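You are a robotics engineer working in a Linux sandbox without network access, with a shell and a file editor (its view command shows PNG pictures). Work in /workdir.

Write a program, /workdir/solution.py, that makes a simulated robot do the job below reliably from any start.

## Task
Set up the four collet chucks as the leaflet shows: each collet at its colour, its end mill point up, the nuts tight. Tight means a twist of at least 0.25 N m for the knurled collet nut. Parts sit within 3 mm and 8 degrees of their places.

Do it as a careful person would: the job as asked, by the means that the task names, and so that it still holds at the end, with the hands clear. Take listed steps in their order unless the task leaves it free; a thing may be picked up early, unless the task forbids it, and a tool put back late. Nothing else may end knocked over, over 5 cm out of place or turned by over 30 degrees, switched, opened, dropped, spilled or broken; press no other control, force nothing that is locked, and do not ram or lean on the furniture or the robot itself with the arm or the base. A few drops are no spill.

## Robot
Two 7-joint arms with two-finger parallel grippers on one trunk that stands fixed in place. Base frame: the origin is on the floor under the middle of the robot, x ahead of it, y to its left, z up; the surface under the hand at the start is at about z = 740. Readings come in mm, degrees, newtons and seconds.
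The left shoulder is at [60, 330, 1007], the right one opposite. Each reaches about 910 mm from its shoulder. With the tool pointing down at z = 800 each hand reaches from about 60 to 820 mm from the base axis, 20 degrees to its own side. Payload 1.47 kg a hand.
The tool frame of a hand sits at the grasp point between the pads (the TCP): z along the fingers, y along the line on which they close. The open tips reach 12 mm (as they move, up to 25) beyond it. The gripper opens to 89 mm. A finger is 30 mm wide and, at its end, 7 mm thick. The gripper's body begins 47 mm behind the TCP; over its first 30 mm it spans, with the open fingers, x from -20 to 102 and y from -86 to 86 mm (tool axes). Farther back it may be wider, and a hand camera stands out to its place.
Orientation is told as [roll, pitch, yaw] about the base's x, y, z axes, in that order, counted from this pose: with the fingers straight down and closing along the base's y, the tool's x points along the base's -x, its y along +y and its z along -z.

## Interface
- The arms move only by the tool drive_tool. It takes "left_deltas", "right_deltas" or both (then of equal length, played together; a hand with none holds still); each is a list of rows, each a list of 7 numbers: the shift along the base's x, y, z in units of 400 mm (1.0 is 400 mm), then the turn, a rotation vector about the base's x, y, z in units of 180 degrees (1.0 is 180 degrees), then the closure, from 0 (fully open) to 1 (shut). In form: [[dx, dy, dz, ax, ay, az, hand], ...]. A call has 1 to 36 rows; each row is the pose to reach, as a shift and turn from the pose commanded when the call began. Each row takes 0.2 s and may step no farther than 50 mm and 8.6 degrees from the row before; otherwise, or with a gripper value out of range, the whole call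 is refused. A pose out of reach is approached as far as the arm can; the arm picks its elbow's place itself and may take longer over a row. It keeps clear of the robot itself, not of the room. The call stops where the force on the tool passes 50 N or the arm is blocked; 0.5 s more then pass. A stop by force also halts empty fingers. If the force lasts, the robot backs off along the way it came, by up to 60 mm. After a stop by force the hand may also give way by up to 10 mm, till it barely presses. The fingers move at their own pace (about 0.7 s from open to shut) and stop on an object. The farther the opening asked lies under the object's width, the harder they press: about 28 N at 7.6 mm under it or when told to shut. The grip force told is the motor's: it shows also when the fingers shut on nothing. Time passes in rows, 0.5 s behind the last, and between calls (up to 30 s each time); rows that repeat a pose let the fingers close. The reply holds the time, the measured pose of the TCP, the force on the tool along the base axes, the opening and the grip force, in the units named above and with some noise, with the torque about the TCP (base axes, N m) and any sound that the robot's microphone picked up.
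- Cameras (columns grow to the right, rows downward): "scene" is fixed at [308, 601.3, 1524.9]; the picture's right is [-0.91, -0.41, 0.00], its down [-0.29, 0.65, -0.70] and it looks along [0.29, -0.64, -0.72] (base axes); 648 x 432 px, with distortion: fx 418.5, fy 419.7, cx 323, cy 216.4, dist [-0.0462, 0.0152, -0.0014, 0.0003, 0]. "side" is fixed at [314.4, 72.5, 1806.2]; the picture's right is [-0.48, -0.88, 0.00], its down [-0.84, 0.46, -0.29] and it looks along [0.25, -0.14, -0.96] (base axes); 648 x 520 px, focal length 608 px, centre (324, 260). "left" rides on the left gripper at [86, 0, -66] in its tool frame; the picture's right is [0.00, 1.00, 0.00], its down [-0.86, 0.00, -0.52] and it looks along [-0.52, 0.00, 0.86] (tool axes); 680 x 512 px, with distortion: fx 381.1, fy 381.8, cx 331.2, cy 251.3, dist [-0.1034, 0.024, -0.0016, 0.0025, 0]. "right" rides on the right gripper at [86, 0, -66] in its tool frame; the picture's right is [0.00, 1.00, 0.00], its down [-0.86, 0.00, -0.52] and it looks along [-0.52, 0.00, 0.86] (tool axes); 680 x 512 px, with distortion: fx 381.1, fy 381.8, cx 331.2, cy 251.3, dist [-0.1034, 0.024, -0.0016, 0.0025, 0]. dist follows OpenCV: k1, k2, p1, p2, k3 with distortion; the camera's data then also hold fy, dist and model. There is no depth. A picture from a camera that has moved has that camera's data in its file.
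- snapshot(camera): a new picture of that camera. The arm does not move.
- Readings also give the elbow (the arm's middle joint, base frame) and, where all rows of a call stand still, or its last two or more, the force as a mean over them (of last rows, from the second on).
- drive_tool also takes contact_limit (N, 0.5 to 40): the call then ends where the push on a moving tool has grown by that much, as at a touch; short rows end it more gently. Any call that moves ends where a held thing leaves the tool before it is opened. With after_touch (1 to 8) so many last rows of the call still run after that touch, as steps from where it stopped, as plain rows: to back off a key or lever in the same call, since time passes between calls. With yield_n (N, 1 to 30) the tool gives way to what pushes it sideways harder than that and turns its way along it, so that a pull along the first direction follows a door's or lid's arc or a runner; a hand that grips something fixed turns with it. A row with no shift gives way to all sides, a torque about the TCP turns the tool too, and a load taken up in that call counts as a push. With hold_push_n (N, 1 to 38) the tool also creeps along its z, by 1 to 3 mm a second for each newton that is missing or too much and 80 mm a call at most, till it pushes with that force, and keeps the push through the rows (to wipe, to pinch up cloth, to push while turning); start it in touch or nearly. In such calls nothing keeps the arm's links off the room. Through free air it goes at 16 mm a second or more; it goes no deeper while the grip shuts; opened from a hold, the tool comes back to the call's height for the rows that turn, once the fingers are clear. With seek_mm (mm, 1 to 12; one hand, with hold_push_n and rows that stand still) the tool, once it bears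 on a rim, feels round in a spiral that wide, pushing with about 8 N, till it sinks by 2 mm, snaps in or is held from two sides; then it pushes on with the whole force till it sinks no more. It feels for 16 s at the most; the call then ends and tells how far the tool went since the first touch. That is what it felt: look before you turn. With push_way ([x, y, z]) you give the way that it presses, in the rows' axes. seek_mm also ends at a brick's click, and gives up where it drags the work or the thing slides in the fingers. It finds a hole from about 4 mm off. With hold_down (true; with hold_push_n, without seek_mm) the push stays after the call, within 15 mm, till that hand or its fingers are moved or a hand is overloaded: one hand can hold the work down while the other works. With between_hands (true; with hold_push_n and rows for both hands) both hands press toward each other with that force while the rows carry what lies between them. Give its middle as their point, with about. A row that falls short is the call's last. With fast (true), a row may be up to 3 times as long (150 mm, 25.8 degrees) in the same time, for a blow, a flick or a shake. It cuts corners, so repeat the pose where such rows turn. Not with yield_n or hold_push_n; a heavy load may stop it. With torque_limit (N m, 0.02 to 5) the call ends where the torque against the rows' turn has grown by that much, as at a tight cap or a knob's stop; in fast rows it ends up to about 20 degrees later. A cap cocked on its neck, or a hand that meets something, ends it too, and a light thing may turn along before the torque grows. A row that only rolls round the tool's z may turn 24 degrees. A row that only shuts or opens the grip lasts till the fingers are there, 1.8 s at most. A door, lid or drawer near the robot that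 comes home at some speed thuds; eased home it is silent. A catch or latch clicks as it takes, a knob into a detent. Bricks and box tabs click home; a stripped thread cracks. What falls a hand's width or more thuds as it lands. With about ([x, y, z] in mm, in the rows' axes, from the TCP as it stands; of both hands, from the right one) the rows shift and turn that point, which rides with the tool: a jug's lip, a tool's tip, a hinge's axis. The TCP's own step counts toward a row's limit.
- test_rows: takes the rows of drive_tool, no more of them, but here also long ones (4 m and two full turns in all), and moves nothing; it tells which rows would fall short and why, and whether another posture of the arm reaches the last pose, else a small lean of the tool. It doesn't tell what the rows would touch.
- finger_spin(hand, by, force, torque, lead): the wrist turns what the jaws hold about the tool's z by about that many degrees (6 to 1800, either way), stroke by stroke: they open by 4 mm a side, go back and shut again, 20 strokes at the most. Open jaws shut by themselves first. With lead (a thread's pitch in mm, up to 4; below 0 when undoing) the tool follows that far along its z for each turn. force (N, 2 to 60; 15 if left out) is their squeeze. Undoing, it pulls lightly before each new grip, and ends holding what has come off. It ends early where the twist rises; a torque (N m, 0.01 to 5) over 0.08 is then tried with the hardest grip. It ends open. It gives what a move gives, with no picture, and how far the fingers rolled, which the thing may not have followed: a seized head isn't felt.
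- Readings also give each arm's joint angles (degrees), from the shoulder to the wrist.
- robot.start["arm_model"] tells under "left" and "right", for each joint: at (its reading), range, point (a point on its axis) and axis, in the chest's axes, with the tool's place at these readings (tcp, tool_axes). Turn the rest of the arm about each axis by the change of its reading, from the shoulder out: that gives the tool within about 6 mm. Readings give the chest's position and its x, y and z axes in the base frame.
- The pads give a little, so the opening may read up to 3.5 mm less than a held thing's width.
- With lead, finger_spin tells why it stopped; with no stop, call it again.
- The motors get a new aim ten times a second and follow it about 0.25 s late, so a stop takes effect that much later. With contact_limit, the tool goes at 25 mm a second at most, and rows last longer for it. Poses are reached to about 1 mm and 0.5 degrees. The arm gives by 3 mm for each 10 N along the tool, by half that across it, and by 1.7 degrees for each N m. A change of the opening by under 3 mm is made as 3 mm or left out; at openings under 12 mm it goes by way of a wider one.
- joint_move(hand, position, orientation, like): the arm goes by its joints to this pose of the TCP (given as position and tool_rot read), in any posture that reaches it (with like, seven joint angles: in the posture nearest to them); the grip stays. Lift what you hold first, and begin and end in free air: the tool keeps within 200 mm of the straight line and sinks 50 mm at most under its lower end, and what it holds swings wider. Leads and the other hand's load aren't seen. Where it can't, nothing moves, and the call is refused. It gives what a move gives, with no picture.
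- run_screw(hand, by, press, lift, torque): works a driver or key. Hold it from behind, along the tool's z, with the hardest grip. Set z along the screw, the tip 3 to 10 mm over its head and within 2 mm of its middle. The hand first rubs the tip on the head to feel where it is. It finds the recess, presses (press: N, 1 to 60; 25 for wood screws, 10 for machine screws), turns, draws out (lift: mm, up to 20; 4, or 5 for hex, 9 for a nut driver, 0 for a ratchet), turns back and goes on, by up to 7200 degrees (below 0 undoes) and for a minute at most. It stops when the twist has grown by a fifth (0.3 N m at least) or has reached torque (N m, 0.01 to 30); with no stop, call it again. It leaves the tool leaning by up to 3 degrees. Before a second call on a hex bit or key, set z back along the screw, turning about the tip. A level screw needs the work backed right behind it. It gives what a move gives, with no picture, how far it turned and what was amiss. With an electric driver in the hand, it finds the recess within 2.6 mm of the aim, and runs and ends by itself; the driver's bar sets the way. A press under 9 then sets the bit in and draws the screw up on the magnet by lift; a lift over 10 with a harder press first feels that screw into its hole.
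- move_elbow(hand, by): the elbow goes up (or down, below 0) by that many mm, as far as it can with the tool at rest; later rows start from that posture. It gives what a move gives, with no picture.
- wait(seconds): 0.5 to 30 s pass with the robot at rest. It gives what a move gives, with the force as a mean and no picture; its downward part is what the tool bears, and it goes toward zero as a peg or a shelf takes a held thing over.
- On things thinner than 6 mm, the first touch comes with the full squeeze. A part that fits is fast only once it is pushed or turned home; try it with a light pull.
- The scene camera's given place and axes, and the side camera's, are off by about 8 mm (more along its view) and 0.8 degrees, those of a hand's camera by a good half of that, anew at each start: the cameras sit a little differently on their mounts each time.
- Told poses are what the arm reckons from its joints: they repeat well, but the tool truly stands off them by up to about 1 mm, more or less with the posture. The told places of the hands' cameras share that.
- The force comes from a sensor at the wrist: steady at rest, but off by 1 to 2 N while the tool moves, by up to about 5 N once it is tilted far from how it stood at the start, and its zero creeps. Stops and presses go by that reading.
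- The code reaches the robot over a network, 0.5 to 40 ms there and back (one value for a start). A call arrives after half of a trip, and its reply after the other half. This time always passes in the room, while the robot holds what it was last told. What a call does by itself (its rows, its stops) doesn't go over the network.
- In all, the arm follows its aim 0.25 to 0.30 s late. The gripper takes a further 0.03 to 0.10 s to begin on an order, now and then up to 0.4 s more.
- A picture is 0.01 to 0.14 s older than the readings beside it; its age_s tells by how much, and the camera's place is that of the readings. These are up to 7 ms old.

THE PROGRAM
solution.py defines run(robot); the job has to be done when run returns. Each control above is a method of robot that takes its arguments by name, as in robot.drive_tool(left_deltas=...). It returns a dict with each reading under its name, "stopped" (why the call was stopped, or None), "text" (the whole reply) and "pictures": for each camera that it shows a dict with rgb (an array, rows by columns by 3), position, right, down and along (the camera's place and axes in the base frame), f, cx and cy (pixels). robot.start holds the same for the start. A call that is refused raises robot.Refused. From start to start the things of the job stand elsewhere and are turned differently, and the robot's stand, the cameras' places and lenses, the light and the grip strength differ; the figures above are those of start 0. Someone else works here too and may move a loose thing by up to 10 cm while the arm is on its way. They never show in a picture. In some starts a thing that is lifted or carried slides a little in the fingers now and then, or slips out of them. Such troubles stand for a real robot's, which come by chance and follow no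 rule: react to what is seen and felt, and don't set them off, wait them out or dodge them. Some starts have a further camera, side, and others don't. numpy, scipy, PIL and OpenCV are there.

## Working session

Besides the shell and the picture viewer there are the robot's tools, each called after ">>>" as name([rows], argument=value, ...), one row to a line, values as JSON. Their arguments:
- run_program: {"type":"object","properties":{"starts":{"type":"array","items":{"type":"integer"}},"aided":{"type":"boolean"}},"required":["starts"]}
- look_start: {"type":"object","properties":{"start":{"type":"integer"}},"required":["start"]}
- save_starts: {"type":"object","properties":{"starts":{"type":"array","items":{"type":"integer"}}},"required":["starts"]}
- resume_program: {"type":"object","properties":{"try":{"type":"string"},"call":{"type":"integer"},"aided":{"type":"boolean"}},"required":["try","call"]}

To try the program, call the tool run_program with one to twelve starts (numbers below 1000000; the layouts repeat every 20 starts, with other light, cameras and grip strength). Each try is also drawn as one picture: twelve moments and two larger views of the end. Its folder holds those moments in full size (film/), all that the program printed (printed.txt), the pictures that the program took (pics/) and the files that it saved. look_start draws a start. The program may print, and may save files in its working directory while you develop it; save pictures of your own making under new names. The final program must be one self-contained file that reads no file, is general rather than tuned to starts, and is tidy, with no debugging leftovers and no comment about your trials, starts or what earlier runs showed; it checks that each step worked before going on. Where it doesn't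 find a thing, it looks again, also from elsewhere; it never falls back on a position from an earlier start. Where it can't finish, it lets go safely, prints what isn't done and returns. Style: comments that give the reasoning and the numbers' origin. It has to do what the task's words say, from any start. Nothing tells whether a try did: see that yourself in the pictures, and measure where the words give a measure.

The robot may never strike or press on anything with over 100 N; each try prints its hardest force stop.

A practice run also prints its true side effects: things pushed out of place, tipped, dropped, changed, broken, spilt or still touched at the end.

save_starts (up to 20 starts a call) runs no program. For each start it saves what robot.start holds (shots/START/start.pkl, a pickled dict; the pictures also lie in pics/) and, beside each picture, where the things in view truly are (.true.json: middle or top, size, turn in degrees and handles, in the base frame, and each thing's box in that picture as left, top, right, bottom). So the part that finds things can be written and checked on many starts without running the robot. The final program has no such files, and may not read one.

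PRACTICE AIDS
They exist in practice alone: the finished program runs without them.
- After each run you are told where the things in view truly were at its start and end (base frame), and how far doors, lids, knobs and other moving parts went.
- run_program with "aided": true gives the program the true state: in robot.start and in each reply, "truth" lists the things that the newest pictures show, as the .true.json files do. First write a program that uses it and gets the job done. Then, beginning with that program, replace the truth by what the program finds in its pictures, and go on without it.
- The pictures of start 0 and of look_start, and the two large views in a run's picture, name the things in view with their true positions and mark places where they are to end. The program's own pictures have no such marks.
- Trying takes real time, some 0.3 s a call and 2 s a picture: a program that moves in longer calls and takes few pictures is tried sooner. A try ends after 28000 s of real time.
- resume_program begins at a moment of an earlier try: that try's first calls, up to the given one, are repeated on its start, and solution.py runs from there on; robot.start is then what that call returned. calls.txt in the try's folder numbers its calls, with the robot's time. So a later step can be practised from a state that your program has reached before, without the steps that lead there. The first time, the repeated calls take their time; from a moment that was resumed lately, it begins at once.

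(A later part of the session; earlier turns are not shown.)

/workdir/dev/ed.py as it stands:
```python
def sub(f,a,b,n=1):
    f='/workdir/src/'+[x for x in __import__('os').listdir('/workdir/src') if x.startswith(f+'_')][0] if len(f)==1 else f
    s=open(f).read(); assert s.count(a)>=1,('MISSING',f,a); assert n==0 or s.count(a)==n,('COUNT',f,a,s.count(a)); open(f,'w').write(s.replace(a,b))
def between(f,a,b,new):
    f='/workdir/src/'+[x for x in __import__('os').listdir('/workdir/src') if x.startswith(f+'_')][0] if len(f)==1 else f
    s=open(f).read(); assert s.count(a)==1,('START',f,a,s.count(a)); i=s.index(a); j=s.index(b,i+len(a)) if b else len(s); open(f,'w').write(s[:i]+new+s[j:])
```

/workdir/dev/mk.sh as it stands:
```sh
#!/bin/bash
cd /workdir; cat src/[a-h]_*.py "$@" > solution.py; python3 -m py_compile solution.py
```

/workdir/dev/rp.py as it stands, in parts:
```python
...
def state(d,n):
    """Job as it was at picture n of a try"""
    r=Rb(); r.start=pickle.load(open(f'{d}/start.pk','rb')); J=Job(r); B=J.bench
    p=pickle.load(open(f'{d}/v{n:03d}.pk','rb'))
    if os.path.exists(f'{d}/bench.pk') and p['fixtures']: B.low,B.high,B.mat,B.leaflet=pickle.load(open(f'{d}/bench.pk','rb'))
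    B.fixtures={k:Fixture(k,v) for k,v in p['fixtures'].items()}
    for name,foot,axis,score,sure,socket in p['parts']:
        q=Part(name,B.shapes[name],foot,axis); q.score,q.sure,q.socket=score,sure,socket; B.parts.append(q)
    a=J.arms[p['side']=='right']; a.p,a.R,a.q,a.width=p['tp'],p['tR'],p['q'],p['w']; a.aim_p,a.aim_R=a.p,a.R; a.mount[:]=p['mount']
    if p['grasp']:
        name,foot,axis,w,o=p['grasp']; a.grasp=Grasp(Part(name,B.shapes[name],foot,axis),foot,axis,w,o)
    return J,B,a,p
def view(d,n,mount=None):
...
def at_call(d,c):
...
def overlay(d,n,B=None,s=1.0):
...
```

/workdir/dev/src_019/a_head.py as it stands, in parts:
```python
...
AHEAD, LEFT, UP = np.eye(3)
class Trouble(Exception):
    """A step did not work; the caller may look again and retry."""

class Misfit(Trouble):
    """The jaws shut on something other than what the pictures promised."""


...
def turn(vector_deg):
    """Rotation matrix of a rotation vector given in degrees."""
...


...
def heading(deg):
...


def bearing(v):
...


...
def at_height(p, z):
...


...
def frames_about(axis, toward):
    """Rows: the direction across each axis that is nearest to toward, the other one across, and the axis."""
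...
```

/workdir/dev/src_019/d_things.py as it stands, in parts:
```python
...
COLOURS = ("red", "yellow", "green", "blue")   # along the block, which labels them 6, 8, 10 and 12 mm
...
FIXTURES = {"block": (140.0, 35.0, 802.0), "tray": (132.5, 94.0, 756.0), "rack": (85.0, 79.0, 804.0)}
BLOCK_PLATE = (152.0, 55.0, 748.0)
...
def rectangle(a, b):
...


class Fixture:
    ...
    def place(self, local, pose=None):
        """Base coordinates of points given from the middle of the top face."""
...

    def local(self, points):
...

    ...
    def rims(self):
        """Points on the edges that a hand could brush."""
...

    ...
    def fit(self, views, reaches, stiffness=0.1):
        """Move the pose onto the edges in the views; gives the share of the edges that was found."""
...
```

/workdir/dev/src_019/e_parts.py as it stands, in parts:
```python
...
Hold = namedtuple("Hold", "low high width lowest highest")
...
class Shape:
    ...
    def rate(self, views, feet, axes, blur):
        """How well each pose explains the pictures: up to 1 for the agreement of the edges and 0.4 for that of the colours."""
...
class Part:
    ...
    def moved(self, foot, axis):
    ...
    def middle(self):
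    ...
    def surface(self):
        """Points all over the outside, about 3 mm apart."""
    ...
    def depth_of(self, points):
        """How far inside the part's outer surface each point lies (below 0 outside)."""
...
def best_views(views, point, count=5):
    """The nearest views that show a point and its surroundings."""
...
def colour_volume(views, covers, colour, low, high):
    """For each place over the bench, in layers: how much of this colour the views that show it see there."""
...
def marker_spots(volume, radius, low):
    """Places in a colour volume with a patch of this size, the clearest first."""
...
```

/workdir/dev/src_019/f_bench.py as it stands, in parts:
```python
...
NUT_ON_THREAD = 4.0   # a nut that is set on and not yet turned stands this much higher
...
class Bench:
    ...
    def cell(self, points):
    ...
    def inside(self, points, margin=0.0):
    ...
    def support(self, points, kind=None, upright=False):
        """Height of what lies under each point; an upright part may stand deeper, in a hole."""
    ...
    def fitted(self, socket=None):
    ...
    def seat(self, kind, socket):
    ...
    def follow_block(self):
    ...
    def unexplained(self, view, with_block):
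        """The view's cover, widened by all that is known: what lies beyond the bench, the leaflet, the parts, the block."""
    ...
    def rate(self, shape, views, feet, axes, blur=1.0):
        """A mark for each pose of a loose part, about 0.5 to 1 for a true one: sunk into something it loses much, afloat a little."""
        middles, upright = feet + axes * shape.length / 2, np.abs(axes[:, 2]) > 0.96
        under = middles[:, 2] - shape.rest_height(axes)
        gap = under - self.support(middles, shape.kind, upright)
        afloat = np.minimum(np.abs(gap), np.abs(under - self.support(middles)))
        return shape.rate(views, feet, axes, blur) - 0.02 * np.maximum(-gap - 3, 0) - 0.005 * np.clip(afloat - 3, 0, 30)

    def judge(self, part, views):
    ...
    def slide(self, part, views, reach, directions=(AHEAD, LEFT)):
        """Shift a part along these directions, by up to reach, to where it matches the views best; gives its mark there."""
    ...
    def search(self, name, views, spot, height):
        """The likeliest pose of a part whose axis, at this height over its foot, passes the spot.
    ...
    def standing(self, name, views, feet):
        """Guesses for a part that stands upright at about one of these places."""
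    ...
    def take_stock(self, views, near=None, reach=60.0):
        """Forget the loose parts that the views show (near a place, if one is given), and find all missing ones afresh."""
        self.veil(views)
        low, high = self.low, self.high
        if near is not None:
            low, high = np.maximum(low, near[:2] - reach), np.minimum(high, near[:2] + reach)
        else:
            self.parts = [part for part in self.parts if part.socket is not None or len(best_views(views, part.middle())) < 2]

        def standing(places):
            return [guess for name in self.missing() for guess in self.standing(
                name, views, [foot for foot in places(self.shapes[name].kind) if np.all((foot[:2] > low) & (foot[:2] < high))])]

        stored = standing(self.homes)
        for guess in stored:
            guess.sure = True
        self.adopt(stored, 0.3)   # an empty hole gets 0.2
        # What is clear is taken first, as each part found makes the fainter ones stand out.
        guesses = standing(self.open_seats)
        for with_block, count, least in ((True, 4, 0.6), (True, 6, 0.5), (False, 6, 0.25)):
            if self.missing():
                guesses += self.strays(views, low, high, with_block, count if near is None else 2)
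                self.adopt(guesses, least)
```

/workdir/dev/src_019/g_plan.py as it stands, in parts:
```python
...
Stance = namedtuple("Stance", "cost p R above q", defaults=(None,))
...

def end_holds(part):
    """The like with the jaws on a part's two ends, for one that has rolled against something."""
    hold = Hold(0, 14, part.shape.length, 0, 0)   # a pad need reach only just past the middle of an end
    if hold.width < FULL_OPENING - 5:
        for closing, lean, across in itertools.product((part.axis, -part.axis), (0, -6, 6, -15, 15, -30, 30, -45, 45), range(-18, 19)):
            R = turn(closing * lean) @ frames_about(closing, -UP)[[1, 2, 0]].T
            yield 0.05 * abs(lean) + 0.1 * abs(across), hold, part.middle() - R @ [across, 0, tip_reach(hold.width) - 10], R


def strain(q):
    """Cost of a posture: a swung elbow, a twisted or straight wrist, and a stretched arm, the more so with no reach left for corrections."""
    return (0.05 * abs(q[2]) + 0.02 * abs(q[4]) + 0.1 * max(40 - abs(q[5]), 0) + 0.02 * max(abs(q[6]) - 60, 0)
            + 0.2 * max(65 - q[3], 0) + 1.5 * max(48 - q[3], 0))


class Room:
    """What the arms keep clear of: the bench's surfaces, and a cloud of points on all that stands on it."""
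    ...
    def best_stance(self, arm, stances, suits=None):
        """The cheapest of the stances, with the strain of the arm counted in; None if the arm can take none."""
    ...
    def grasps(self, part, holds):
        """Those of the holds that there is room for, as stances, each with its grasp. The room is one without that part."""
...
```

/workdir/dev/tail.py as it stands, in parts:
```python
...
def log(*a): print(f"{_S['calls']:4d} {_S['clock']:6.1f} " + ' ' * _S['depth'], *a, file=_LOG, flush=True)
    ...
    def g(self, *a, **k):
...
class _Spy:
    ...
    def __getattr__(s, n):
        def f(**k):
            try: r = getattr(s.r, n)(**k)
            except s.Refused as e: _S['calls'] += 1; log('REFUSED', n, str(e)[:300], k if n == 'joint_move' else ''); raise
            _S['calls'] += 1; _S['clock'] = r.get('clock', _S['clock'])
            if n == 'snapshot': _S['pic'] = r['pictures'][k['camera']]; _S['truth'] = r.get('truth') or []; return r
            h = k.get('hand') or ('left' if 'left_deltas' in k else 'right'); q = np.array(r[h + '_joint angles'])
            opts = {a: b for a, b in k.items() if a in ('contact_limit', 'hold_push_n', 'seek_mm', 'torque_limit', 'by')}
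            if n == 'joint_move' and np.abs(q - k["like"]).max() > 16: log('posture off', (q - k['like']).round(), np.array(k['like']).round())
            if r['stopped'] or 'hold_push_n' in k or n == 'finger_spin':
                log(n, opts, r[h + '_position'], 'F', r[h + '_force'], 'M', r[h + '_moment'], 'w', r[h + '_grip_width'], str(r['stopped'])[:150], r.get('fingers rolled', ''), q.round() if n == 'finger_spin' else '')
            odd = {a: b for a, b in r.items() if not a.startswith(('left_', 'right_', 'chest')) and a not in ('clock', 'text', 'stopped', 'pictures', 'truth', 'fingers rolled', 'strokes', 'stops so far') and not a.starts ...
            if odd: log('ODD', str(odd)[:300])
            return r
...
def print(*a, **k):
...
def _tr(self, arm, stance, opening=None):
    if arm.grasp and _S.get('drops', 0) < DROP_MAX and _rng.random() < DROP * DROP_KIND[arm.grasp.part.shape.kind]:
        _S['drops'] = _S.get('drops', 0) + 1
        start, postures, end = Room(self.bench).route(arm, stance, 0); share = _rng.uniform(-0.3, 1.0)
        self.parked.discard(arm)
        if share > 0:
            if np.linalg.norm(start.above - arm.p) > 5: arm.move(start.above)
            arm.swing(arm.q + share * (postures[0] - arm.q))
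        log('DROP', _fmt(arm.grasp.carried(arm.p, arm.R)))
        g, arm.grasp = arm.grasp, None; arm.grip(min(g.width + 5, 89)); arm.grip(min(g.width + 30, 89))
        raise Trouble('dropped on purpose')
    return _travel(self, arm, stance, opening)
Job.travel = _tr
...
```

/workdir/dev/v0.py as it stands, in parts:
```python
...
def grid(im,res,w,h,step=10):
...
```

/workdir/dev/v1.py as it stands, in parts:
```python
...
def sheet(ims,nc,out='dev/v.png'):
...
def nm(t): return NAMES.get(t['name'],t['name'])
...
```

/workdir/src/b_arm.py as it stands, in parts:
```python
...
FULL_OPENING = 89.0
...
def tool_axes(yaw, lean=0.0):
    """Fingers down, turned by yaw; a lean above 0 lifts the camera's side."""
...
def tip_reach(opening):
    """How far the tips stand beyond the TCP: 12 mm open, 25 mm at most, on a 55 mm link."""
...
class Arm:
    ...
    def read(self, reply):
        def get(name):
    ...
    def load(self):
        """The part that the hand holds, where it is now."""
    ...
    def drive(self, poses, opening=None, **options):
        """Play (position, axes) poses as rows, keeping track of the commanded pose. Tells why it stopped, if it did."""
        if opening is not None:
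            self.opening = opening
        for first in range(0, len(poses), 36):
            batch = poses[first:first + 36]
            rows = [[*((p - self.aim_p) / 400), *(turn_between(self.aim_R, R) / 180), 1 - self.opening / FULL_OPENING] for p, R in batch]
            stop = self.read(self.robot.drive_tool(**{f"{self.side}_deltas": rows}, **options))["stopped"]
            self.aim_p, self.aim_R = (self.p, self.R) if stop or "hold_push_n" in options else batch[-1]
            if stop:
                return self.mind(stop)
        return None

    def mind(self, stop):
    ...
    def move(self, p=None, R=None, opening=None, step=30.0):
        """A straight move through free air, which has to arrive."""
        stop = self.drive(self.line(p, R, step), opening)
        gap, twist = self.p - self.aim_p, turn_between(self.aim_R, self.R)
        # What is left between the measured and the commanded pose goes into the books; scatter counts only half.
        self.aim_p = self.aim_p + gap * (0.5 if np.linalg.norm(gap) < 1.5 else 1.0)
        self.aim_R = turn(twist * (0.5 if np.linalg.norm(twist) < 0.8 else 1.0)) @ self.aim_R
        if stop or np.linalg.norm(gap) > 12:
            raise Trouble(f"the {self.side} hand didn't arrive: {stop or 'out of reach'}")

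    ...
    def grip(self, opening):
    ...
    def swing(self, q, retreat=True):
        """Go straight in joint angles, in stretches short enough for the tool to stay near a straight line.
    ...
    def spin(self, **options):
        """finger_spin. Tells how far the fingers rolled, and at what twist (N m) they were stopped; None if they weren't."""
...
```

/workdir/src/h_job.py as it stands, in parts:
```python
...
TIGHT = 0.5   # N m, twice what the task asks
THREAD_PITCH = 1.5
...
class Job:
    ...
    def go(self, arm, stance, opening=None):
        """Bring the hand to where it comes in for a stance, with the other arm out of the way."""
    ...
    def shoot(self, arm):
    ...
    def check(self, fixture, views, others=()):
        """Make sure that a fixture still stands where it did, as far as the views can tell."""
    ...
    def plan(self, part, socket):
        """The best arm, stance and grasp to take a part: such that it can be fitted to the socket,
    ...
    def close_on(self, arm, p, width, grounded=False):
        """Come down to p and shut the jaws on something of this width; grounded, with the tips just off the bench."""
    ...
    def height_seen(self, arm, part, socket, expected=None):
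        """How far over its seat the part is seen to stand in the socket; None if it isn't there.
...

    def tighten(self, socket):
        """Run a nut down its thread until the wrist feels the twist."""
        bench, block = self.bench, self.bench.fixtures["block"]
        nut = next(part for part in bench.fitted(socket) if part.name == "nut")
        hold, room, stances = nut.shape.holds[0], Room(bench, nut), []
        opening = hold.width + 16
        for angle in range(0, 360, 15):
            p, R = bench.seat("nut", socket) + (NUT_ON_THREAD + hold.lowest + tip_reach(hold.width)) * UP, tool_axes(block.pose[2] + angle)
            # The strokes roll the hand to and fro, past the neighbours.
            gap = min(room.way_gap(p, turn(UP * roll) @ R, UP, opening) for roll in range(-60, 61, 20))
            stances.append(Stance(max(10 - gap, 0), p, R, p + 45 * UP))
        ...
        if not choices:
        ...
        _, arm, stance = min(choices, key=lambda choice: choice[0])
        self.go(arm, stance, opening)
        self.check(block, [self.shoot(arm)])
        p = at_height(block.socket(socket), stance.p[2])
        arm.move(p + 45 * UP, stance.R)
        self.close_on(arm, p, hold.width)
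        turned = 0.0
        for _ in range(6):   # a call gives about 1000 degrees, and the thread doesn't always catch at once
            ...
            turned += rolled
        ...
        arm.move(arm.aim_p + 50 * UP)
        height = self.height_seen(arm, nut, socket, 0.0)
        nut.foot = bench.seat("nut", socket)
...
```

```bash
cd /workdir && awk '$1>=144 && $1<=180' runs/021_start132/log.txt | grep -v "unmoved\|advance\|park" | sed 's/np.float64//g; s/(\(-*[0-9]*\)\.[0-9e-]*)/\1/g; s/  */ /g' | cut -c1-250 | head -30; sed -n '157,172p' runs/021_start132/calls.txt | tr '\n' ';'; cat > dev/x1.py <<'E'
exec(open('/workdir/dev/rp.py').read())
d='runs/021_start135'; n=at_call(d,318)[-1]; m=at_call(d,326)[-1]
p=pickle.load(open(f'{d}/v{n:03d}.pk','rb')); print(p['tp'],[(t['centre'],t['tilt']) for t in p['truth'] if 'six' in t['name']])
sheet([cv2.resize(cv2.imread(f),None,fx=.7,fy=.7) for f in (f'{d}/v{n:03d}.png','runs/021_start123/v033.png')],2)
E
python3 dev/x1.py
```

```text
 144 233.3 take_stock = None <yellow collet [ 770.6 -370.4 757. ] t0 s0.85> <nut [ 552.9 -285.1 767. ] t0 s0.84> <nut [ 511.1 -363.2 751. ] t0 s0.82> <nut [ 569.8 -210.3 767. ] t0 s0.80> <chuck [505.4 314.5 763. ] t90 s0.47> | weakest 0.57 missing {}
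 144 233.3 plan <chuck [505.4 314.5 763. ] t90 s0.47!> 3
 144 233.3 = (right [c2.8 [461.1 302.5 776.4] z[ 7 2 -7] q[ 63 50 0 78 -63 36 -84]] G(chuck foot[-59.8 -0. 78.8] ax[ 40.5 0. -40.5] o52)) cpu2.4
 144 233.3 take right [c2.8 [461.1 302.5 776.4] z[ 7 2 -7] q[ 63 50 0 78 -63 36 -84]] G(chuck foot[-59.8 -0. 78.8] ax[ 40.5 0. -40.5] o52)
 151 248.9 lastlook 0.40 [-0.2 0.7 0. ] err[0.2 0.2 0. ] T90
 154 253.3 close_on = None w31.6 off[ 0.6 -0.1 0.4] 
 156 256.7 SKEW chuck 6.6 2.2 lean 38
 156 256.7 put_in right 3
 158 258.8 REFUSED joint_move it found no way there; nothing moved {'hand': 'right', 'position': [678, 109, 949], 'orientation': [-0, 38, 174], 'like': [41, 42, 0, 69, -38, 45, 68]}
 160 260.1 REFUSED joint_move it found no way there; nothing moved {'hand': 'right', 'position': [679, 109, 1004], 'orientation': [-0, 38, 174], 'like': [41, 40, 0, 64, -35, 52, 63]}
 162 262.3 REFUSED joint_move it found no way there; nothing moved {'hand': 'right', 'position': [679, 109, 1094], 'orientation': [-0, 38, 174], 'like': [56, 45, -30, 48, -5, 62, 46]}
 163 264.3 ODD {'right hand out of reach, approached as far as the arm can': 'row 2 (row 2: the arm would meet the other arm; short by 27.0 mm and 0.0 degrees)'}
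 163 264.3 PRINT chuck for the blue socket: the right hand didn't arrive: out of reach; looking again
 163 264.3 set_down right
 164 264.3 REFUSED joint_move it found no way there; nothing moved {'hand': 'right', 'position': [444, 46, 950], 'orientation': [-12, -3, 7], 'like': [44, 18, 5, 95, -14, 72, -132]}
 165 265.8 ODD {'right hand out of reach, approached as far as the arm can': 'row 1 (row 1: the arm would meet the other arm; short by 25.0 mm and 0.0 degrees)'}
 165 265.8 PRINT chuck for the blue socket: the right hand didn't arrive: out of reach; looking again
 165 265.8 set_down right
 166 265.8 REFUSED joint_move it found no way there; nothing moved {'hand': 'right', 'position': [444, 46, 950], 'orientation': [-12, -3, 7], 'like': [44, 18, 5, 95, -14, 72, -132]}
 167 267.3 ODD {'right hand out of reach, approached as far as the arm can': 'row 1 (row 1: the arm would meet the other arm; short by 25.0 mm and 0.0 degrees)'}
 167 267.3 PRINT chuck for the blue socket: the right hand didn't arrive: out of reach; looking again
 167 267.3 set_down right
 168 267.3 REFUSED joint_move it found no way there; nothing moved {'hand': 'right', 'position': [444, 46, 950], 'orientation': [-12, -3, 7], 'like': [44, 18, 5, 95, -14, 72, -132]}
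 169 268.8 ODD {'right hand out of reach, approached as far as the arm can': 'row 1 (row 1: the arm would meet the other arm; short by 25.0 mm and 0.0 degrees)'}
 169 268.8 PRINT chuck for the blue socket: the right hand didn't arrive: out of reach; looking again
 169 268.8 set_down right
 172 274.8 drive_tool {'contact_limit': 6.0} [374.0, -67.8, 837.6] F [0.9, -0.6, -4.7] M [0.06, -0.06, -0.06] w 30.8 stopped in row 11 (right hand): the force on the tool changed by as much as was asked; the commanded pose now lies on the row's line,
 174 276.7 let_go = <chuck [363.8 -67.9 791.3] t0 s0.00> 
 174 276.7 survey 0
157 258.8 s drive_tool;158 260.1 s drive_tool;159 262.3 s drive_tool;160 264.3 s drive_tool;161 265.8 s drive_tool;162 267.3 s drive_tool;163 268.8 s drive_tool;164 270.7 s joint_move;165 272.1 s joint_move;166 274.8 s drive_tool;167 275.8 s drive_tool;168 276.7 s drive_tool;169 277.6 s drive_tool;170 279.7 s joint_move;171 281.8 s joint_move;172 283.1 s drive_tool;[659.6  12.5 940. ] [([667.0, 11.0, 907.0], 7)]
```

View /workdir/dev/v.png

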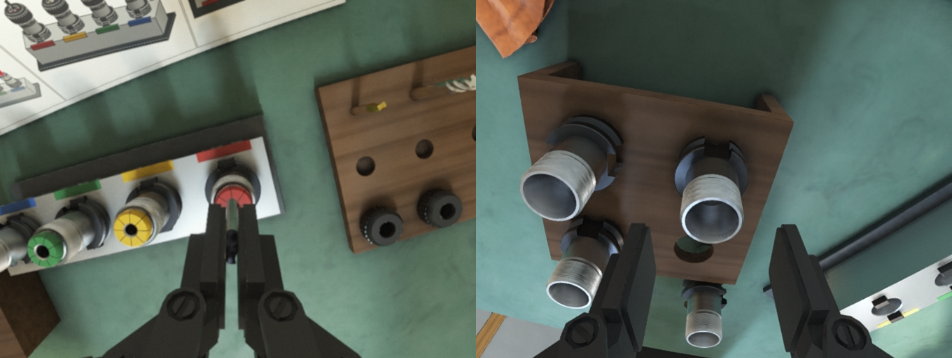

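```bash
cd /workdir && for s in 135 132; do grep "take_stock\|PRINT mill for the red\| plan <red mill\|lastlook" runs/021_start$s/log.txt | awk '/PRINT/{p=1} p' | sed 's/<nut[^>]*> *//g; s/| weakest.*//; s/  */ /g; s/PRINT mill for the red socket://; s/; looking again//; s/take_stock = None/TS/' | cut -d' ' -f2,4- | head -22; echo; done
```

```text
331  the mill isn't seen in the red socket
379 TS <red mill [669.3 -91.4 743. ] t90 s0.63> 
389 TS <red mill [671.8 -92.1 743. ] t90 s0.62> 
389 plan <red mill [671.8 -92.1 743. ] t90 s0.62!> 0
389 plan <red mill [671.8 -92.1 743. ] t90 s0.62!> None
389  no hand gets at the red mill
435 TS <red mill [634.8 65.1 802.1] t87 s0.74> 
445 TS <red mill [650.3 28.7 841.8] t177 s0.48> 
445 plan <red mill [650.3 28.7 841.8] t177 s0.48!> 0
445 plan <red mill [650.3 28.7 841.8] t177 s0.48!> None
457  the right hand found 0.0 mm in place of 6.0
505 TS <red mill [684.8 -94. 742.6] t90 s0.64> 
514 TS <red mill [670.3 -91. 743. ] t90 s0.61> 
514 plan <red mill [670.3 -91. 743. ] t90 s0.61!> 0
514 plan <red mill [670.3 -91. 743. ] t90 s0.61!> None
514  no hand gets at the red mill
562 TS <red mill [668.2 -92.3 743. ] t90 s0.62> 
566 lastlook 0.34 [-0.1 -0.1 0. ] err[-0.8 -0.3 0.5] T0
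622 TS <yellow mill [418.8 -0.1 744. ] t90 s0.72> <red mill [670.7 -92.3 743. ] t90 s0.65> 
631 TS <red mill [670.7 -92.3 743. ] t90 s0.65> <yellow mill [419.2 0.5 744. ] t90 s0.69> 
634 lastlook 0.59 [-0. -0.3 0. ] err[0.2 0.2 0. ] T90
658 lastlook 0.61 [1.3 0.8 0. ] err[-0.3 0.7 0. ] T0

366  the right arm can't bring the mill to its socket
421 TS <red mill [ 579.5 -363.8 743. ] t90 s0.64> 
428 TS <red mill [ 607. -366.6 743. ] t90 s0.59> 
428 plan <red mill [ 607. -366.6 743. ] t90 s0.59!> 0
428 plan <red mill [ 607. -366.6 743. ] t90 s0.59!> None
437  the right hand found 0.0 mm in place of 57.0
484 TS <red mill [ 576.1 -364. 743. ] t90 s0.70> 
490 TS <red mill [ 587.8 -366.8 754.3] t97 s0.61> 
490 plan <red mill [ 587.8 -366.8 754.3] t97 s0.61!> 0
490 plan <red mill [ 587.8 -366.8 754.3] t97 s0.61!> None
493 lastlook 0.06 [-3.1 0. 0. ] err[ 219.7 -298.8 -14.7] T0
493  the red mill isn't where it was
540 TS <red mill [ 679. -367.8 762.9] t129 s0.69> 
548 TS <red mill [ 640.6 -368.5 762.1] t48 s0.55> 
548 plan <red mill [ 640.6 -368.5 762.1] t48 s0.55!> 0
552 lastlook 0.32 [-1.1 4.2 0. ] err[ 274.5 -296.3 -6.9] T0
557  the right hand found 0.0 mm in place of 6.0
606 TS <red mill [ 583.9 -363.9 743. ] t90 s0.70> 
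610 lastlook 0.52 [-0.1 -0.1 0. ] err[-0.1 -0.3 0.5] T0
633 lastlook 0.46 [-0.1 -0.1 0. ] err[-0.6 0. 0. ] T0
657 lastlook 0.40 [-0.1 -0.1 0. ] err[-0.4 -0. 0.5] T0
682 TS <red mill [ 664.1 -366.8 743. ] t90 s0.58> 
```

```bash
cd /workdir && cat > dev/x2.py <<'E'
exec(open('dev/ed.py').read())
sub('a','''class Misfit(Trouble):''','''class OutOfReach(Trouble):
    """The arm went only part of the way, without meeting anything."""


class Misfit(Trouble):''')
sub('b','''        if stop or np.linalg.norm(gap) > 12:
            raise Trouble(f"the {self.side} hand didn't arrive: {stop or 'out of reach'}")''','''        if stop:
            raise Trouble(f"the {self.side} hand was stopped: {stop}")
        if np.linalg.norm(gap) > 12:
            raise OutOfReach(f"the {self.side} hand fell short")''')
sub('h','''            if np.linalg.norm(start.above - arm.p) > 5:
                arm.move(start.above)
            try:
                for q in postures:
                    arm.swing(q)
            except self.robot.Refused:''','''            try:
                if np.linalg.norm(start.above - arm.p) > 5:
                    arm.move(start.above)
                for q in postures:
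                    arm.swing(q)
            except (self.robot.Refused, OutOfReach):   # the robot keeps the arms far apart''')
between('h','    def tighten(self, socket):','        height = self.height_seen(arm, nut, socket, 0.0)','''    def turn_nut(self, arm, stance, nut, **options):
        """One call of finger_spin on a fitted nut. Its strokes wind the wrist up and grow short, so each call begins from the stance."""
        block, width = self.bench.fixtures["block"], nut.shape.holds[0].width
        self.go(arm, stance, width + 16)
        self.check(block, [self.shoot(arm)])
        arm.move(at_height(nut.foot, stance.above[2]), stance.R)
        self.close_on(arm, at_height(nut.foot, stance.p[2]), width)
        outcome = arm.spin(**options)
        arm.grip(width + 16)
        arm.move(arm.aim_p + 50 * UP)
        return outcome

    def tighten(self, socket):
        """Run a nut down its thread until the wrist feels the twist."""
        bench = self.bench
        nut = next(part for part in bench.fitted(socket) if part.name == "nut")
        hold, room = nut.shape.holds[0], Room(bench, nut)
        p = bench.seat("nut", socket) + (NUT_ON_THREAD + hold.lowest + tip_reach(hold.width)) * UP
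        stances = [Stance(0, p, tool_axes(yaw), p + 45 * UP) for yaw in range(0, 360, 15)]
        choices = [(stance.cost + 3 * (arm in self.parked), arm, stance) for arm in self.arms
                   for stance in [room.best_stance(arm, stances, lambda _, q: -120 < arm.sense * q[6] < -50)] if stance]
        if not choices:
            raise Trouble(f"no arm reaches the {COLOURS[socket]} nut")
        _, arm, stance = min(choices, key=lambda choice: choice[0])
        turned = 0.0
        for _ in range(5):   # a call gives about 1100 degrees, as does the thread, which doesn't always catch at once
            rolled, twist = self.turn_nut(arm, stance, nut, by=1800, force=25, torque=TIGHT, lead=THREAD_PITCH)
            turned += rolled
            if twist is not None:
                break
''')
sub('h','''            self.go(arm, stance, opening)
            self.close_on(arm, p, hold.width)
            arm.spin(by=-1400, force=40, lead=-THREAD_PITCH)
            arm.grip(opening)
            arm.move(arm.aim_p + 50 * UP)
''','''            self.turn_nut(arm, stance, nut, by=-1400, force=40, lead=-THREAD_PITCH)
''')
sub('dev/tail.py',"r.get('fingers rolled', ''),","r.get('fingers rolled', ''), r.get('strokes', ''),")
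E
python3 dev/x2.py; dev/mk.sh dev/tail.py; head -c 600 dev/t2.py dev/t3.py dev/t4.py dev/t5.py | cut -c1-160; cat > dev/x1.py <<'E'
exec(open('/workdir/dev/rp.py').read())
d='runs/021_start135'; ns=at_call(d,389); J,B,a,p=state(d,ns[-1]+1)
m=[q for q in B.parts if q.name=='red mill'][0]; print(m.foot,m.axis,B.fixtures['tray'].pose,B.fixtures['tray'].local(m.middle()))
room=Room(B,m); g=room.grasps(m,end_holds(m)); print(len(g))
sheet([overlay(d,n,B,.6) for n in ns[-3:]],3)
E
python3 dev/x1.py
```

```text
==> dev/t2.py <==
exec(open('/workdir/dev/rp.py').read())
for d in ('runs/018_start12','runs/018_start2','runs/016_start4'):
    J,B,a,p=state(d,40)
    for arm in J.arms:
        s=Room(B).best_stance(arm,[Stance(0,arm.rest,tool_axes(180),arm.rest)]); print(s and (s.cost,s.q,arm.forward(s.q)[2][[3,5]].round()))

==> dev/t3.py <==
_s=open("/workdir/dev/cal2.py").read(); exec(_s[:_s.rindex("if __na")])
ims=[]
for d in sys.argv[1:]:
    V,M,F,T,cs=data(d); B=Bench()
    for m in M.values(): m[:]=0
    sw=[v for v in V if v.n not in cs[0][1]+cs[1][1]]
    for n in FIXTURES: B.locate(n,sw)
    B.measure(sw); l0=B.leaflet>0; b0=(B.low,B.high)
    B.veil(V); calibrate(list(B.fixtures.values()),list(M.values()),V); B.measure(V); print(d,*b0,B.low,B.high)
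    im=np.dstack([B.mat*120,l0*200,(B.leaflet>0)*200]).astype(np.uint8)
    for f in B.fixtures.values(): im[B.cell(f.rims())]=255
    ims.append(label(im[::-1,::-1].copy(),d[
==> dev/t4.py <==
exec(open('/workdir/dev/t2.py').read().split("for arm in J.arms: print")[0])
def dist(arm,q):
    o=J.arms[arm is L]; A=dense(skel(arm,q)); O=dense(skel(o,PQ[o])); D=np.linalg.norm(A[:,None]-O,axis=2); i,j=np.unravel_index(D.argmin(),D.shape); return rou
PQ={a:parkq(a) for a in J.arms}
for f in sorted(glob.glob('runs/01[68]*/log.txt')):
    seen=set()
    for l in open(f):
        if 'REFUSED joint_move' in l:
            k=eval(l[l.index("{'hand'"):]); arm=J.arms[k['hand']=='right']; key=tuple(np.round(np.array(k['position'])/20))
            if key not 
==> dev/t5.py <==
def run(robot):
    L=Arm(robot,'left'); R=Arm(robot,'right')
    p=np.array([400,330,1050.]); L.joint_move(p,tool_axes(180),L.posture(p,tool_axes(180)))
    for k,(p,yaw,lean) in enumerate([([600,0,950],211,0),([620,0,950],211,70)]):
        p=np.array(p,float); T=tool_axes(yaw,lean); R.joint_move(p,T,R.posture(p,T)); st(R)
        pic=snap(R,f'arm{k}','side'); pickle.dump(R.forward(R.q),open(f'fk{k}.pk','wb')); snap(R,f'arm{k}s','scene'); snap(R,f'arm{k}l','left')
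[700.13 -95.53 743.  ] [-0.99  0.12  0.  ] [ 633.8  -230.15   89.94] [138.1 -37.9 -13. ]
0
```

View /workdir/dev/v.png

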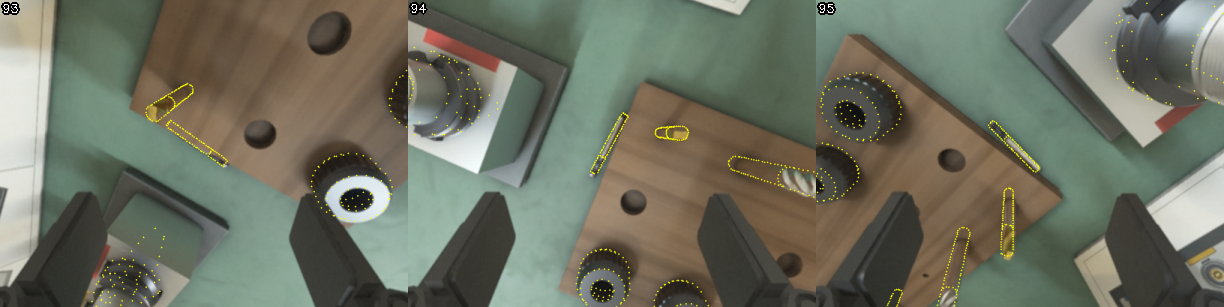

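```bash
cd /workdir && cat > dev/pt.py <<'E'
# perception test: pt.py runs/X... ; replays take_stock of all distinct surveys
exec(open('/workdir/dev/rp.py').read())
import collections
from multiprocessing import Pool
cv2.setNumThreads(1)
def surveys(d,every=False):
    L=[l.split() for l in open(d+'/log.txt')]
    sv=[int(l[0]) for l in L if len(l)>2 and l[2]=='survey']; ts=[int(l[0]) for l in L if len(l)>2 and l[2]=='take_stock']
    P=[pickle.load(open(f,'rb')) for f in sorted(glob.glob(d+'/v*.pk'))]; seen=collections.Counter(); out=[]
    for a in sv[1:]:
        b=min([x for x in ts if x>a] or [0]); ns=[n for n,p in enumerate(P) if a<p['calls']<=b]
        if not 10<=len(ns)<=20 or len(P[ns[-1]]['fixtures'])<3 or not os.path.exists(f'{d}/v{ns[0]:03d}.png'): continue
        T={(nm(t),*t['centre']):t for n in ns for t in P[n]['truth'] if 'block' not in t['name']}
        key=frozenset((k[0],round(k[1]/8),round(k[2]/8)) for k,t in T.items() if 'mill' in k[0] and (t['tilt']>10 or k[3]<773) or 'collet' in k[0] and t['tilt']>10)
        seen[key]+=1
        if every or key and seen[key]<=2: out.append((d,ns))
    return out
def setup(d,ns):
    J,B,a,p=state(d,ns[-1]); vs=[view(d,n) for n in ns]
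    T=list({(nm(t),*t['centre']):t for v in vs for t in v.truth if 'block' not in t['name']}.values())
    for n in FIXTURES: B.fixtures[n].fit(vs,(10,6,3,2))
    B.follow_block(); B.parts=[q for q in B.parts if q.socket is not None]
    return J,B,vs,T
def one(job):
    d,ns=job; J,B,vs,T=setup(d,ns); t0=time.process_time(); B.take_stock(vs); out=[]
    for t in T:
        c=np.array(t['centre']); name=nm(t); mine=[q for q in B.parts if q.name==name]
        q=min(mine,key=lambda q:np.linalg.norm(q.middle()-c)) if mine else None
        e=np.linalg.norm(q.middle()-c) if q else 999
        if q and q.sure and e<6: continue
        out.append((d[5:],ns[0],name,c,t['tilt'],round(e,1),q and q.middle().round(),q and round(math.degrees(math.acos(q.axis[2]))),q and round(q.score,2)))
    return out,time.process_time()-t0
if __name__=='__main__':
    jobs=[j for d in sys.argv[1:] for j in surveys(d)]
    with Pool(2) as pool: res=pool.map(one,jobs,1)
    rows=[r for o,_ in res for r in o]; print(len(jobs),'surveys, cpu',np.mean([t for _,t in res]).round(1))
    for kind in ('mill','collet','nut','chuck'):
        R=[r for r in rows if kind in r[2]]; print(kind,len(R),'<4:',sum(r[5]<4 for r in R),'<25:',sum(r[5]<25 for r in R),'marks',np.percentile([r[8] for r in R if r[5]<4] or [0],[0,10,50]))
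    for r in rows:
        if r[5]>=25: print(*r)
E
export OMP_NUM_THREADS=1 OPENBLAS_NUM_THREADS=1; time python3 dev/pt.py runs/016* runs/021*
```

```text
16 surveys, cpu 4.1
mill 14 <4: 13 <25: 13 marks [0.57 0.62 0.76]
collet 7 <4: 7 <25: 7 marks [0.72 0.72 0.73]
nut 18 <4: 18 <25: 18 marks [0.8  0.8  0.82]
chuck 0 <4: 0 <25: 0 marks [0. 0. 0.]
021_start132 85 red mill [365. -68. 769.] 0 495.6 [800. 170. 759.] 67 0.5
real	0m46.982s
user	1m29.659s
sys	0m1.356s
```

```bash
cd /workdir && cat > dev/x1.py <<'E'
__name__='x'; exec(open('/workdir/dev/pt.py').read())
for d,k in (('runs/021_start132',(1,2,3,4)),('runs/021_start135',(0,1,2))):
  S=surveys(d,True)
  for i in k:
    J,B,vs,T=setup(*S[i]); t=[t for t in T if nm(t)=='red mill']; 
    if not t: print('not shown'); continue
    c=np.array(t[0]['centre'])
    B.take_stock(vs); print(d,i,S[i][1][0],c,[(q.middle().round(),round(q.score,2)) for q in B.parts if q.name=='red mill'],'views',[v.n for v in best_views(vs,c)])
    B.parts=[q for q in B.parts if q.name!='red mill']
    cov=[B.unexplained(v,True) for v in vs]; sh=B.shapes['red mill']
    for col,h,r in sh.markers:
        sp=marker_spots(colour_volume(vs,cov,col,B.low,B.high),r,B.low); sp=sp[(B.leaflet[B.cell(sp+10*AHEAD)]==0)&(sp[:,2]>B.support(sp)+1)]
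        near=np.where(np.linalg.norm(sp-c,axis=1)<35)[0][:3]
        print('  ',col,near,[(sp[j].round(),round(B.search('red mill',best_views(vs,sp[j]),sp[j],h).score,2)) for j in near[:2]],'top',sp[:4].round().astype(int).tolist())
    if t[0]['tilt']<5: print('  standing',[round(g.score,2) for g in B.standing('red mill',vs,[c-28.5*UP])])
E
python3 dev/x1.py
```

```text
runs/021_start132 1 85 [365. -68. 769.] [(array([800., 170., 759.]), 0.5)] views [85, 92, 91, 99]
   foreign [  0 579 711] [(array([366., -68., 797.]), 0.47), (array([348., -71., 743.]), 0.47)] top [[366, -68, 797], [771, 67, 821], [774, 82, 815], [768, 52, 827]]
   bright [222 266 292] [(array([354., -50., 767.]), 0.52), (array([348., -59., 749.]), 0.52)] top [[771, 67, 821], [774, 82, 815], [786, 145, 791], [783, 130, 797]]
  standing [0.51]
runs/021_start132 2 106 [365. -68. 769.] [(array([366., -68., 768.]), 0.57)] views [113, 106, 112, 107, 120]
   foreign [  0 481 683] [(array([366., -68., 797.]), 0.57), (array([348., -71., 773.]), 0.57)] top [[366, -68, 797], [741, 640, 761], [555, -146, 767], [729, -293, 743]]
   bright [ 78 297 382] [(array([366., -68., 797.]), 0.57), (array([345., -74., 773.]), 0.57)] top [[795, 241, 827], [792, 235, 869], [795, 238, 845], [795, 178, 857]]
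  standing [0.58]
runs/021_start132 3 127 [365. -68. 769.] [(array([365., -68., 768.]), 0.58)] views [134, 127, 133, 128, 141]
   foreign [  0 320 693] [(array([366., -68., 797.]), 0.58), (array([348., -71., 773.]), 0.58)] top [[366, -68, 797], [639, 157, 791], [555, -146, 767], [741, 640, 761]]
   bright [ 54 307 418] [(array([366., -68., 797.]), 0.58), (array([345., -74., 773.]), 0.58)] top [[792, 235, 869], [795, 238, 851], [795, 211, 839], [795, 175, 857]]
  standing [0.58]
runs/021_start132 4 148 [365. -68. 769.] [(array([803., 147., 754.]), 0.52)] views [148, 155, 154, 162]
   foreign [  0 593 712] [(array([366., -68., 797.]), 0.47), (array([351., -71., 749.]), 0.52)] top [[366, -68, 797], [783, 130, 797], [786, 145, 791], [780, 112, 803]]
   bright [185 191 194] [(array([375., -80., 767.]), 0.52), (array([345., -56., 749.]), 0.52)] top [[783, 130, 797], [786, 145, 791], [780, 112, 803], [777, 97, 809]]
  standing [0.51]
runs/021_start135 0 76 [670. -91. 743.] [(array([669., -91., 743.]), 0.63)] views [77, 84, 78, 76]
   foreign [ 3  4 24] [(array([666., -94., 743.]), 0.63), (array([645., -88., 743.]), 0.6)] top [[555, -364, 743], [576, -364, 743], [567, -364, 743], [666, -94, 743]]
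   bright [ 1  8 18] [(array([693., -94., 743.]), 0.61), (array([666., -91., 743.]), 0.61)] top [[669, -31, 869], [693, -94, 743], [681, -85, 821], [270, 53, 755]]
runs/021_start135 1 96 [670. -91. 743.] [(array([670., -91., 743.]), 0.64)] views [104, 97, 96, 98]
   foreign [0 1 3] [(array([645., -88., 743.]), 0.64), (array([693., -94., 743.]), 0.52)] top [[645, -88, 743], [693, -94, 743], [693, -73, 809], [663, -91, 743]]
   bright [ 0  3 10] [(array([666., -91., 743.]), 0.63), (array([693., -94., 743.]), 0.57)] top [[666, -91, 743], [876, -181, 773], [861, -175, 743], [693, -94, 743]]
runs/021_start135 2 117 [670. -91. 743.] [(array([669., -92., 743.]), 0.64)] views [125, 118, 117, 119]
   foreign [0 1 3] [(array([645., -88., 743.]), 0.59), (array([672., -91., 743.]), 0.6)] top [[645, -88, 743], [672, -91, 743], [669, -70, 803], [657, -91, 743]]
   bright [   0    5 1237] [(array([669., -91., 743.]), 0.63), (array([693., -91., 749.]), 0.54)] top [[669, -91, 743], [873, -175, 779], [648, 242, 827], [678, -79, 779]]
```

```bash
cd /workdir && cat > dev/x2.py <<'E'
exec(open('dev/ed.py').read())
sub('f','''        return shape.rate(views, feet, axes, blur) - 0.02 * np.maximum(-gap - 3, 0) - 0.005 * np.clip(afloat - 3, 0, 30)
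''','''        marks = shape.rate(views, feet, axes, blur) - 0.02 * np.maximum(-gap - 3, 0) - 0.005 * np.clip(afloat - 3, 0, 30)
        if shape.kind == "mill":   # any long edge looks much like one, but goes on beyond its ends
            marks -= 0.3 * sum(np.maximum(shape.rate(views, feet + way * (shape.length + 3) * axes, axes, blur) - 0.1, 0) for way in (-1, 1))
        return marks
''')
between('f','        low, high = self.low, self.high\n        if near is not None:','        def standing(places):','''        low, high, earlier = self.low, self.high, []
        if near is not None:
            low, high = np.maximum(low, near[:2] - reach), np.minimum(high, near[:2] + reach)
        else:
            for part in [part for part in self.parts if part.socket is None]:
                good = best_views(views, part.middle())
                if len(good) > 1:
                    self.parts.remove(part)
                    earlier.append(part.moved(part.foot, part.axis))
                    self.slide(earlier[-1], good, 3)
                    self.judge(earlier[-1], good)

''')
sub('f','guesses = standing(self.open_seats)','guesses = earlier + standing(self.open_seats)')
between('g','def end_holds(part):','def strain','''def end_holds(part):
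    """The like with the jaws on a part's two ends, for one that has rolled against something. They needn't be quite in line with it."""
    hold, outer = Hold(0, 14, part.shape.length, 0, 0), 13 + min(part.shape.radius, 5)
    if hold.width < FULL_OPENING - 5:
        for sense, slew, lean in itertools.product((1, -1), (0, -4, 4, -8, 8, -13, 13, -19, 19), (0, -8, 8, -18, 18, -30, 30, -45, 45)):
            closing = turn(UP * slew) @ part.axis * sense
            R = turn(closing * lean) @ frames_about(closing, -UP)[[1, 2, 0]].T
            for across in np.outer((1, -1), (3, 8, outer - 5, outer - 3.5, outer - 2, outer - 1)).ravel():
                yield 0.05 * abs(lean) + 0.2 * abs(slew) + 0.2 * abs(across), hold, part.middle() - R @ [across, 0, tip_reach(hold.width) - 10], R


''')
E
python3 dev/x2.py
cat > dev/mc.py <<'E'
# graspability of mills that rolled against things: mc.py N [seed] ; MC_ONLY=ids
exec(open('/workdir/dev/rp.py').read())
import collections
from multiprocessing import Pool
def scenes():
    out=[]
    for d in sorted(glob.glob('runs/0*')):
        if not os.path.exists(d+'/bench.pk'): continue
        for f in sorted(glob.glob(d+'/v*.pk')):
            p=pickle.load(open(f,'rb'))
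            if p['grasp'] and 'mill' in p['grasp'][0] and (d,p['grasp'][0]) not in [(o[0],o[2]) for o in out]: out.append((d,int(f[-6:-3]),p['grasp'][0]))
    return out
def hit(B,m):
    S=m.surface()
    for n,f in B.fixtures.items():
        l=np.abs(f.local(S))
        if n=='block':
            if np.any((l[:,0]<BLOCK_PLATE[0])&(l[:,1]<BLOCK_PLATE[1])&(S[:,2]<BLOCK_PLATE[2]-.1)): return 'plate'
        ins=(l[:,0]<f.length)&(l[:,1]<f.width)&(S[:,2]<f.top-.1)
        if n=='rack': ins&=(l[:,0]>f.length-10)
        if ins.any(): return n
    if (B.leaflet[B.cell(S+8*AHEAD)]>0).any() and (B.leaflet[B.cell(S-6*AHEAD)]>0).any(): return 'leaflet'
    if (S[:,1].min()<B.low[1] or S[:,1].max()>B.high[1]): return 'wall'
    for p in B.parts:
        if np.linalg.norm(p.middle()-m.middle())<110 and p.depth_of(S).max()>0: return 'part'
def sample(i,SC):
    rng=np.random.default_rng(i); d,n,name=SC[rng.integers(len(SC))]; J,B,a,p=state(d,n); a.grasp=None; sh=B.shapes[name]; s=COLOURS.index(name.split()[0])
    while True:
        A,Z=B.fixtures['tray'].place([0,0,0])+62*AHEAD,B.seat('mill',s)
        c=A+(Z-A)*rng.uniform(-.1,1.2)+rng.normal(size=3)*35; c[2]=900; c[2]=B.support(c)+sh.radius; yaw=rng.uniform(0,360)
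        mk=lambda c,yaw: Part(name,sh,c-heading(yaw)*sh.length/2,heading(yaw))
        if hit(B,mk(c,yaw)): continue
        way=heading(yaw+90); what='free'
        for _ in range(int(rng.exponential(80))):
            c2=c+way; c2[2]=min(c[2],B.support(c2)+sh.radius); h=hit(B,mk(c2,yaw))
            if h and c2[2]<c[2]: what=None; break
            if h:
                what=h; sg=[g for g in (1,-1) if not hit(B,mk(c+way*.45,yaw+g))]
                for _ in range(int(rng.uniform(0,200))):
                    if not sg: break
                    yaw2=yaw+sg[0]; st=[t for t in (.7,.45,.2,0) if not hit(B,mk(c+heading(yaw2+90)*t,yaw2))]
                    if not st: break
                    c,yaw=c+heading(yaw2+90)*st[0],yaw2
                c2=c-heading(yaw+90)*rng.exponential(3); y2=yaw+rng.normal()*4
                if not hit(B,mk(c2,y2)): c,yaw=c2,y2
                break
            c=c2
        if what and B.inside(c): break
    m=mk(c,yaw); m.sure=True; B.parts.append(m); l=np.abs(B.fixtures['rack'].local(c))
    on={740:'',748:' on plate',756:' on tray',802:' on block',804:' on rack'}[round(c[2]-sh.radius)]
    if not on and l[0]<85 and l[1]<85: what='under rack'
    return J,B,m,s,what+on,(d[5:],n)
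def one(i):
    J,B,m,s,what,where=sample(i,SC); t=time.process_time()
    r='direct' if J.plan(m,s) else 'regrasp' if J.plan(m,None) else 'shove' if hasattr(J,'plan_shove') and J.plan_shove(m) else 'none'
    return i,what,r,m.name,m.middle().round(),round(bearing(m.axis)),where,round(time.process_time()-t,1)
if not os.path.exists('dev/sc.pk'): pickle.dump(scenes(),open('dev/sc.pk','wb'))
SC=pickle.load(open('dev/sc.pk','rb'))
if __name__=='__main__':
    ids=eval(os.environ['MC_ONLY']) if 'MC_ONLY' in os.environ else range(int(sys.argv[1]))
    with Pool(2) as pool: R=pool.map(one,ids,1)
    C=collections.defaultdict(collections.Counter)
    for r in R: C[r[1]][r[2]]+=1
    for k in sorted(C): print(k,dict(C[k]))
    print('cpu',np.percentile([r[-1] for r in R],[50,90,100]),'none',[r[0] for r in R if r[2]=='none'])
    pickle.dump(R,open('dev/mc.pk','wb'))
E
rm -f dev/sc.pk; export OMP_NUM_THREADS=1 OPENBLAS_NUM_THREADS=1; time python3 dev/mc.py 200
```

```text
Still running in the background as job /tmp/bash_jobs.1000/7a810a1b3eb2 (pid 4679).
```

```bash
cd /workdir && cat /tmp/bash_jobs.1000/7a810a1b3eb2/std*; cat > dev/mcv.py <<'E'
__name__='x'; exec(open('/workdir/dev/mc.py').read())
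R=pickle.load(open('dev/mc.pk','rb')); ims=[]
for i in [r[0] for r in R if r[2]=='none'][:24]:
    J,B,m,s,what,where=sample(i,SC); c=m.middle(); im=np.full((220,220,3),255,np.uint8)
    P=lambda X:np.round(110-(X-c)[...,1::-1]*.75).astype(int)
    for q in P(B.grid[B.leaflet>0]): cv2.circle(im,tuple(map(int,q)),2,(200,255,255),-1)
    for q in P(B.grid[~B.inside(B.grid)]): cv2.circle(im,tuple(map(int,q)),2,(200,200,200),-1)
    for f in B.fixtures.values():
        for q in P(f.rims()): cv2.circle(im,tuple(map(int,q)),1,(0,80,160),-1)
    for p in B.parts:
        for q in P(p.surface()): cv2.circle(im,tuple(map(int,q)),0,(0,0,255) if p is m else (60,60,60),-1)
    cv2.putText(im,f"{i} {m.name[:3]} {c[0]:.0f},{c[1]:.0f},{c[2]:.0f}",(2,14),0,.5,(200,0,0),1); cv2.rectangle(im,(0,0),(219,219),(0,0,0),1); ims.append(im)
sheet(ims,6)
E
python3 dev/mcv.py
```

```text
real	10m44.631s
user	21m3.773s
sys	0m8.957s
block on plate {'direct': 1, 'regrasp': 1, 'none': 2}
free {'direct': 18, 'regrasp': 11, 'none': 1}
free on block {'regrasp': 2}
free on plate {'regrasp': 1}
free on tray {'direct': 46, 'regrasp': 16, 'none': 2}
leaflet {'none': 4}
part {'regrasp': 1}
part on block {'regrasp': 8, 'none': 4, 'direct': 1}
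part on tray {'direct': 11, 'regrasp': 30, 'none': 4}
plate {'regrasp': 15, 'none': 8, 'direct': 1}
tray {'regrasp': 11, 'none': 1}
cpu [ 3.55 11.26 29.1 ] none [3, 19, 25, 26, 28, 29, 34, 39, 40, 49, 53, 54, 64, 87, 89, 90, 105, 116, 119, 127, 134, 157, 162, 193, 194, 195]
```

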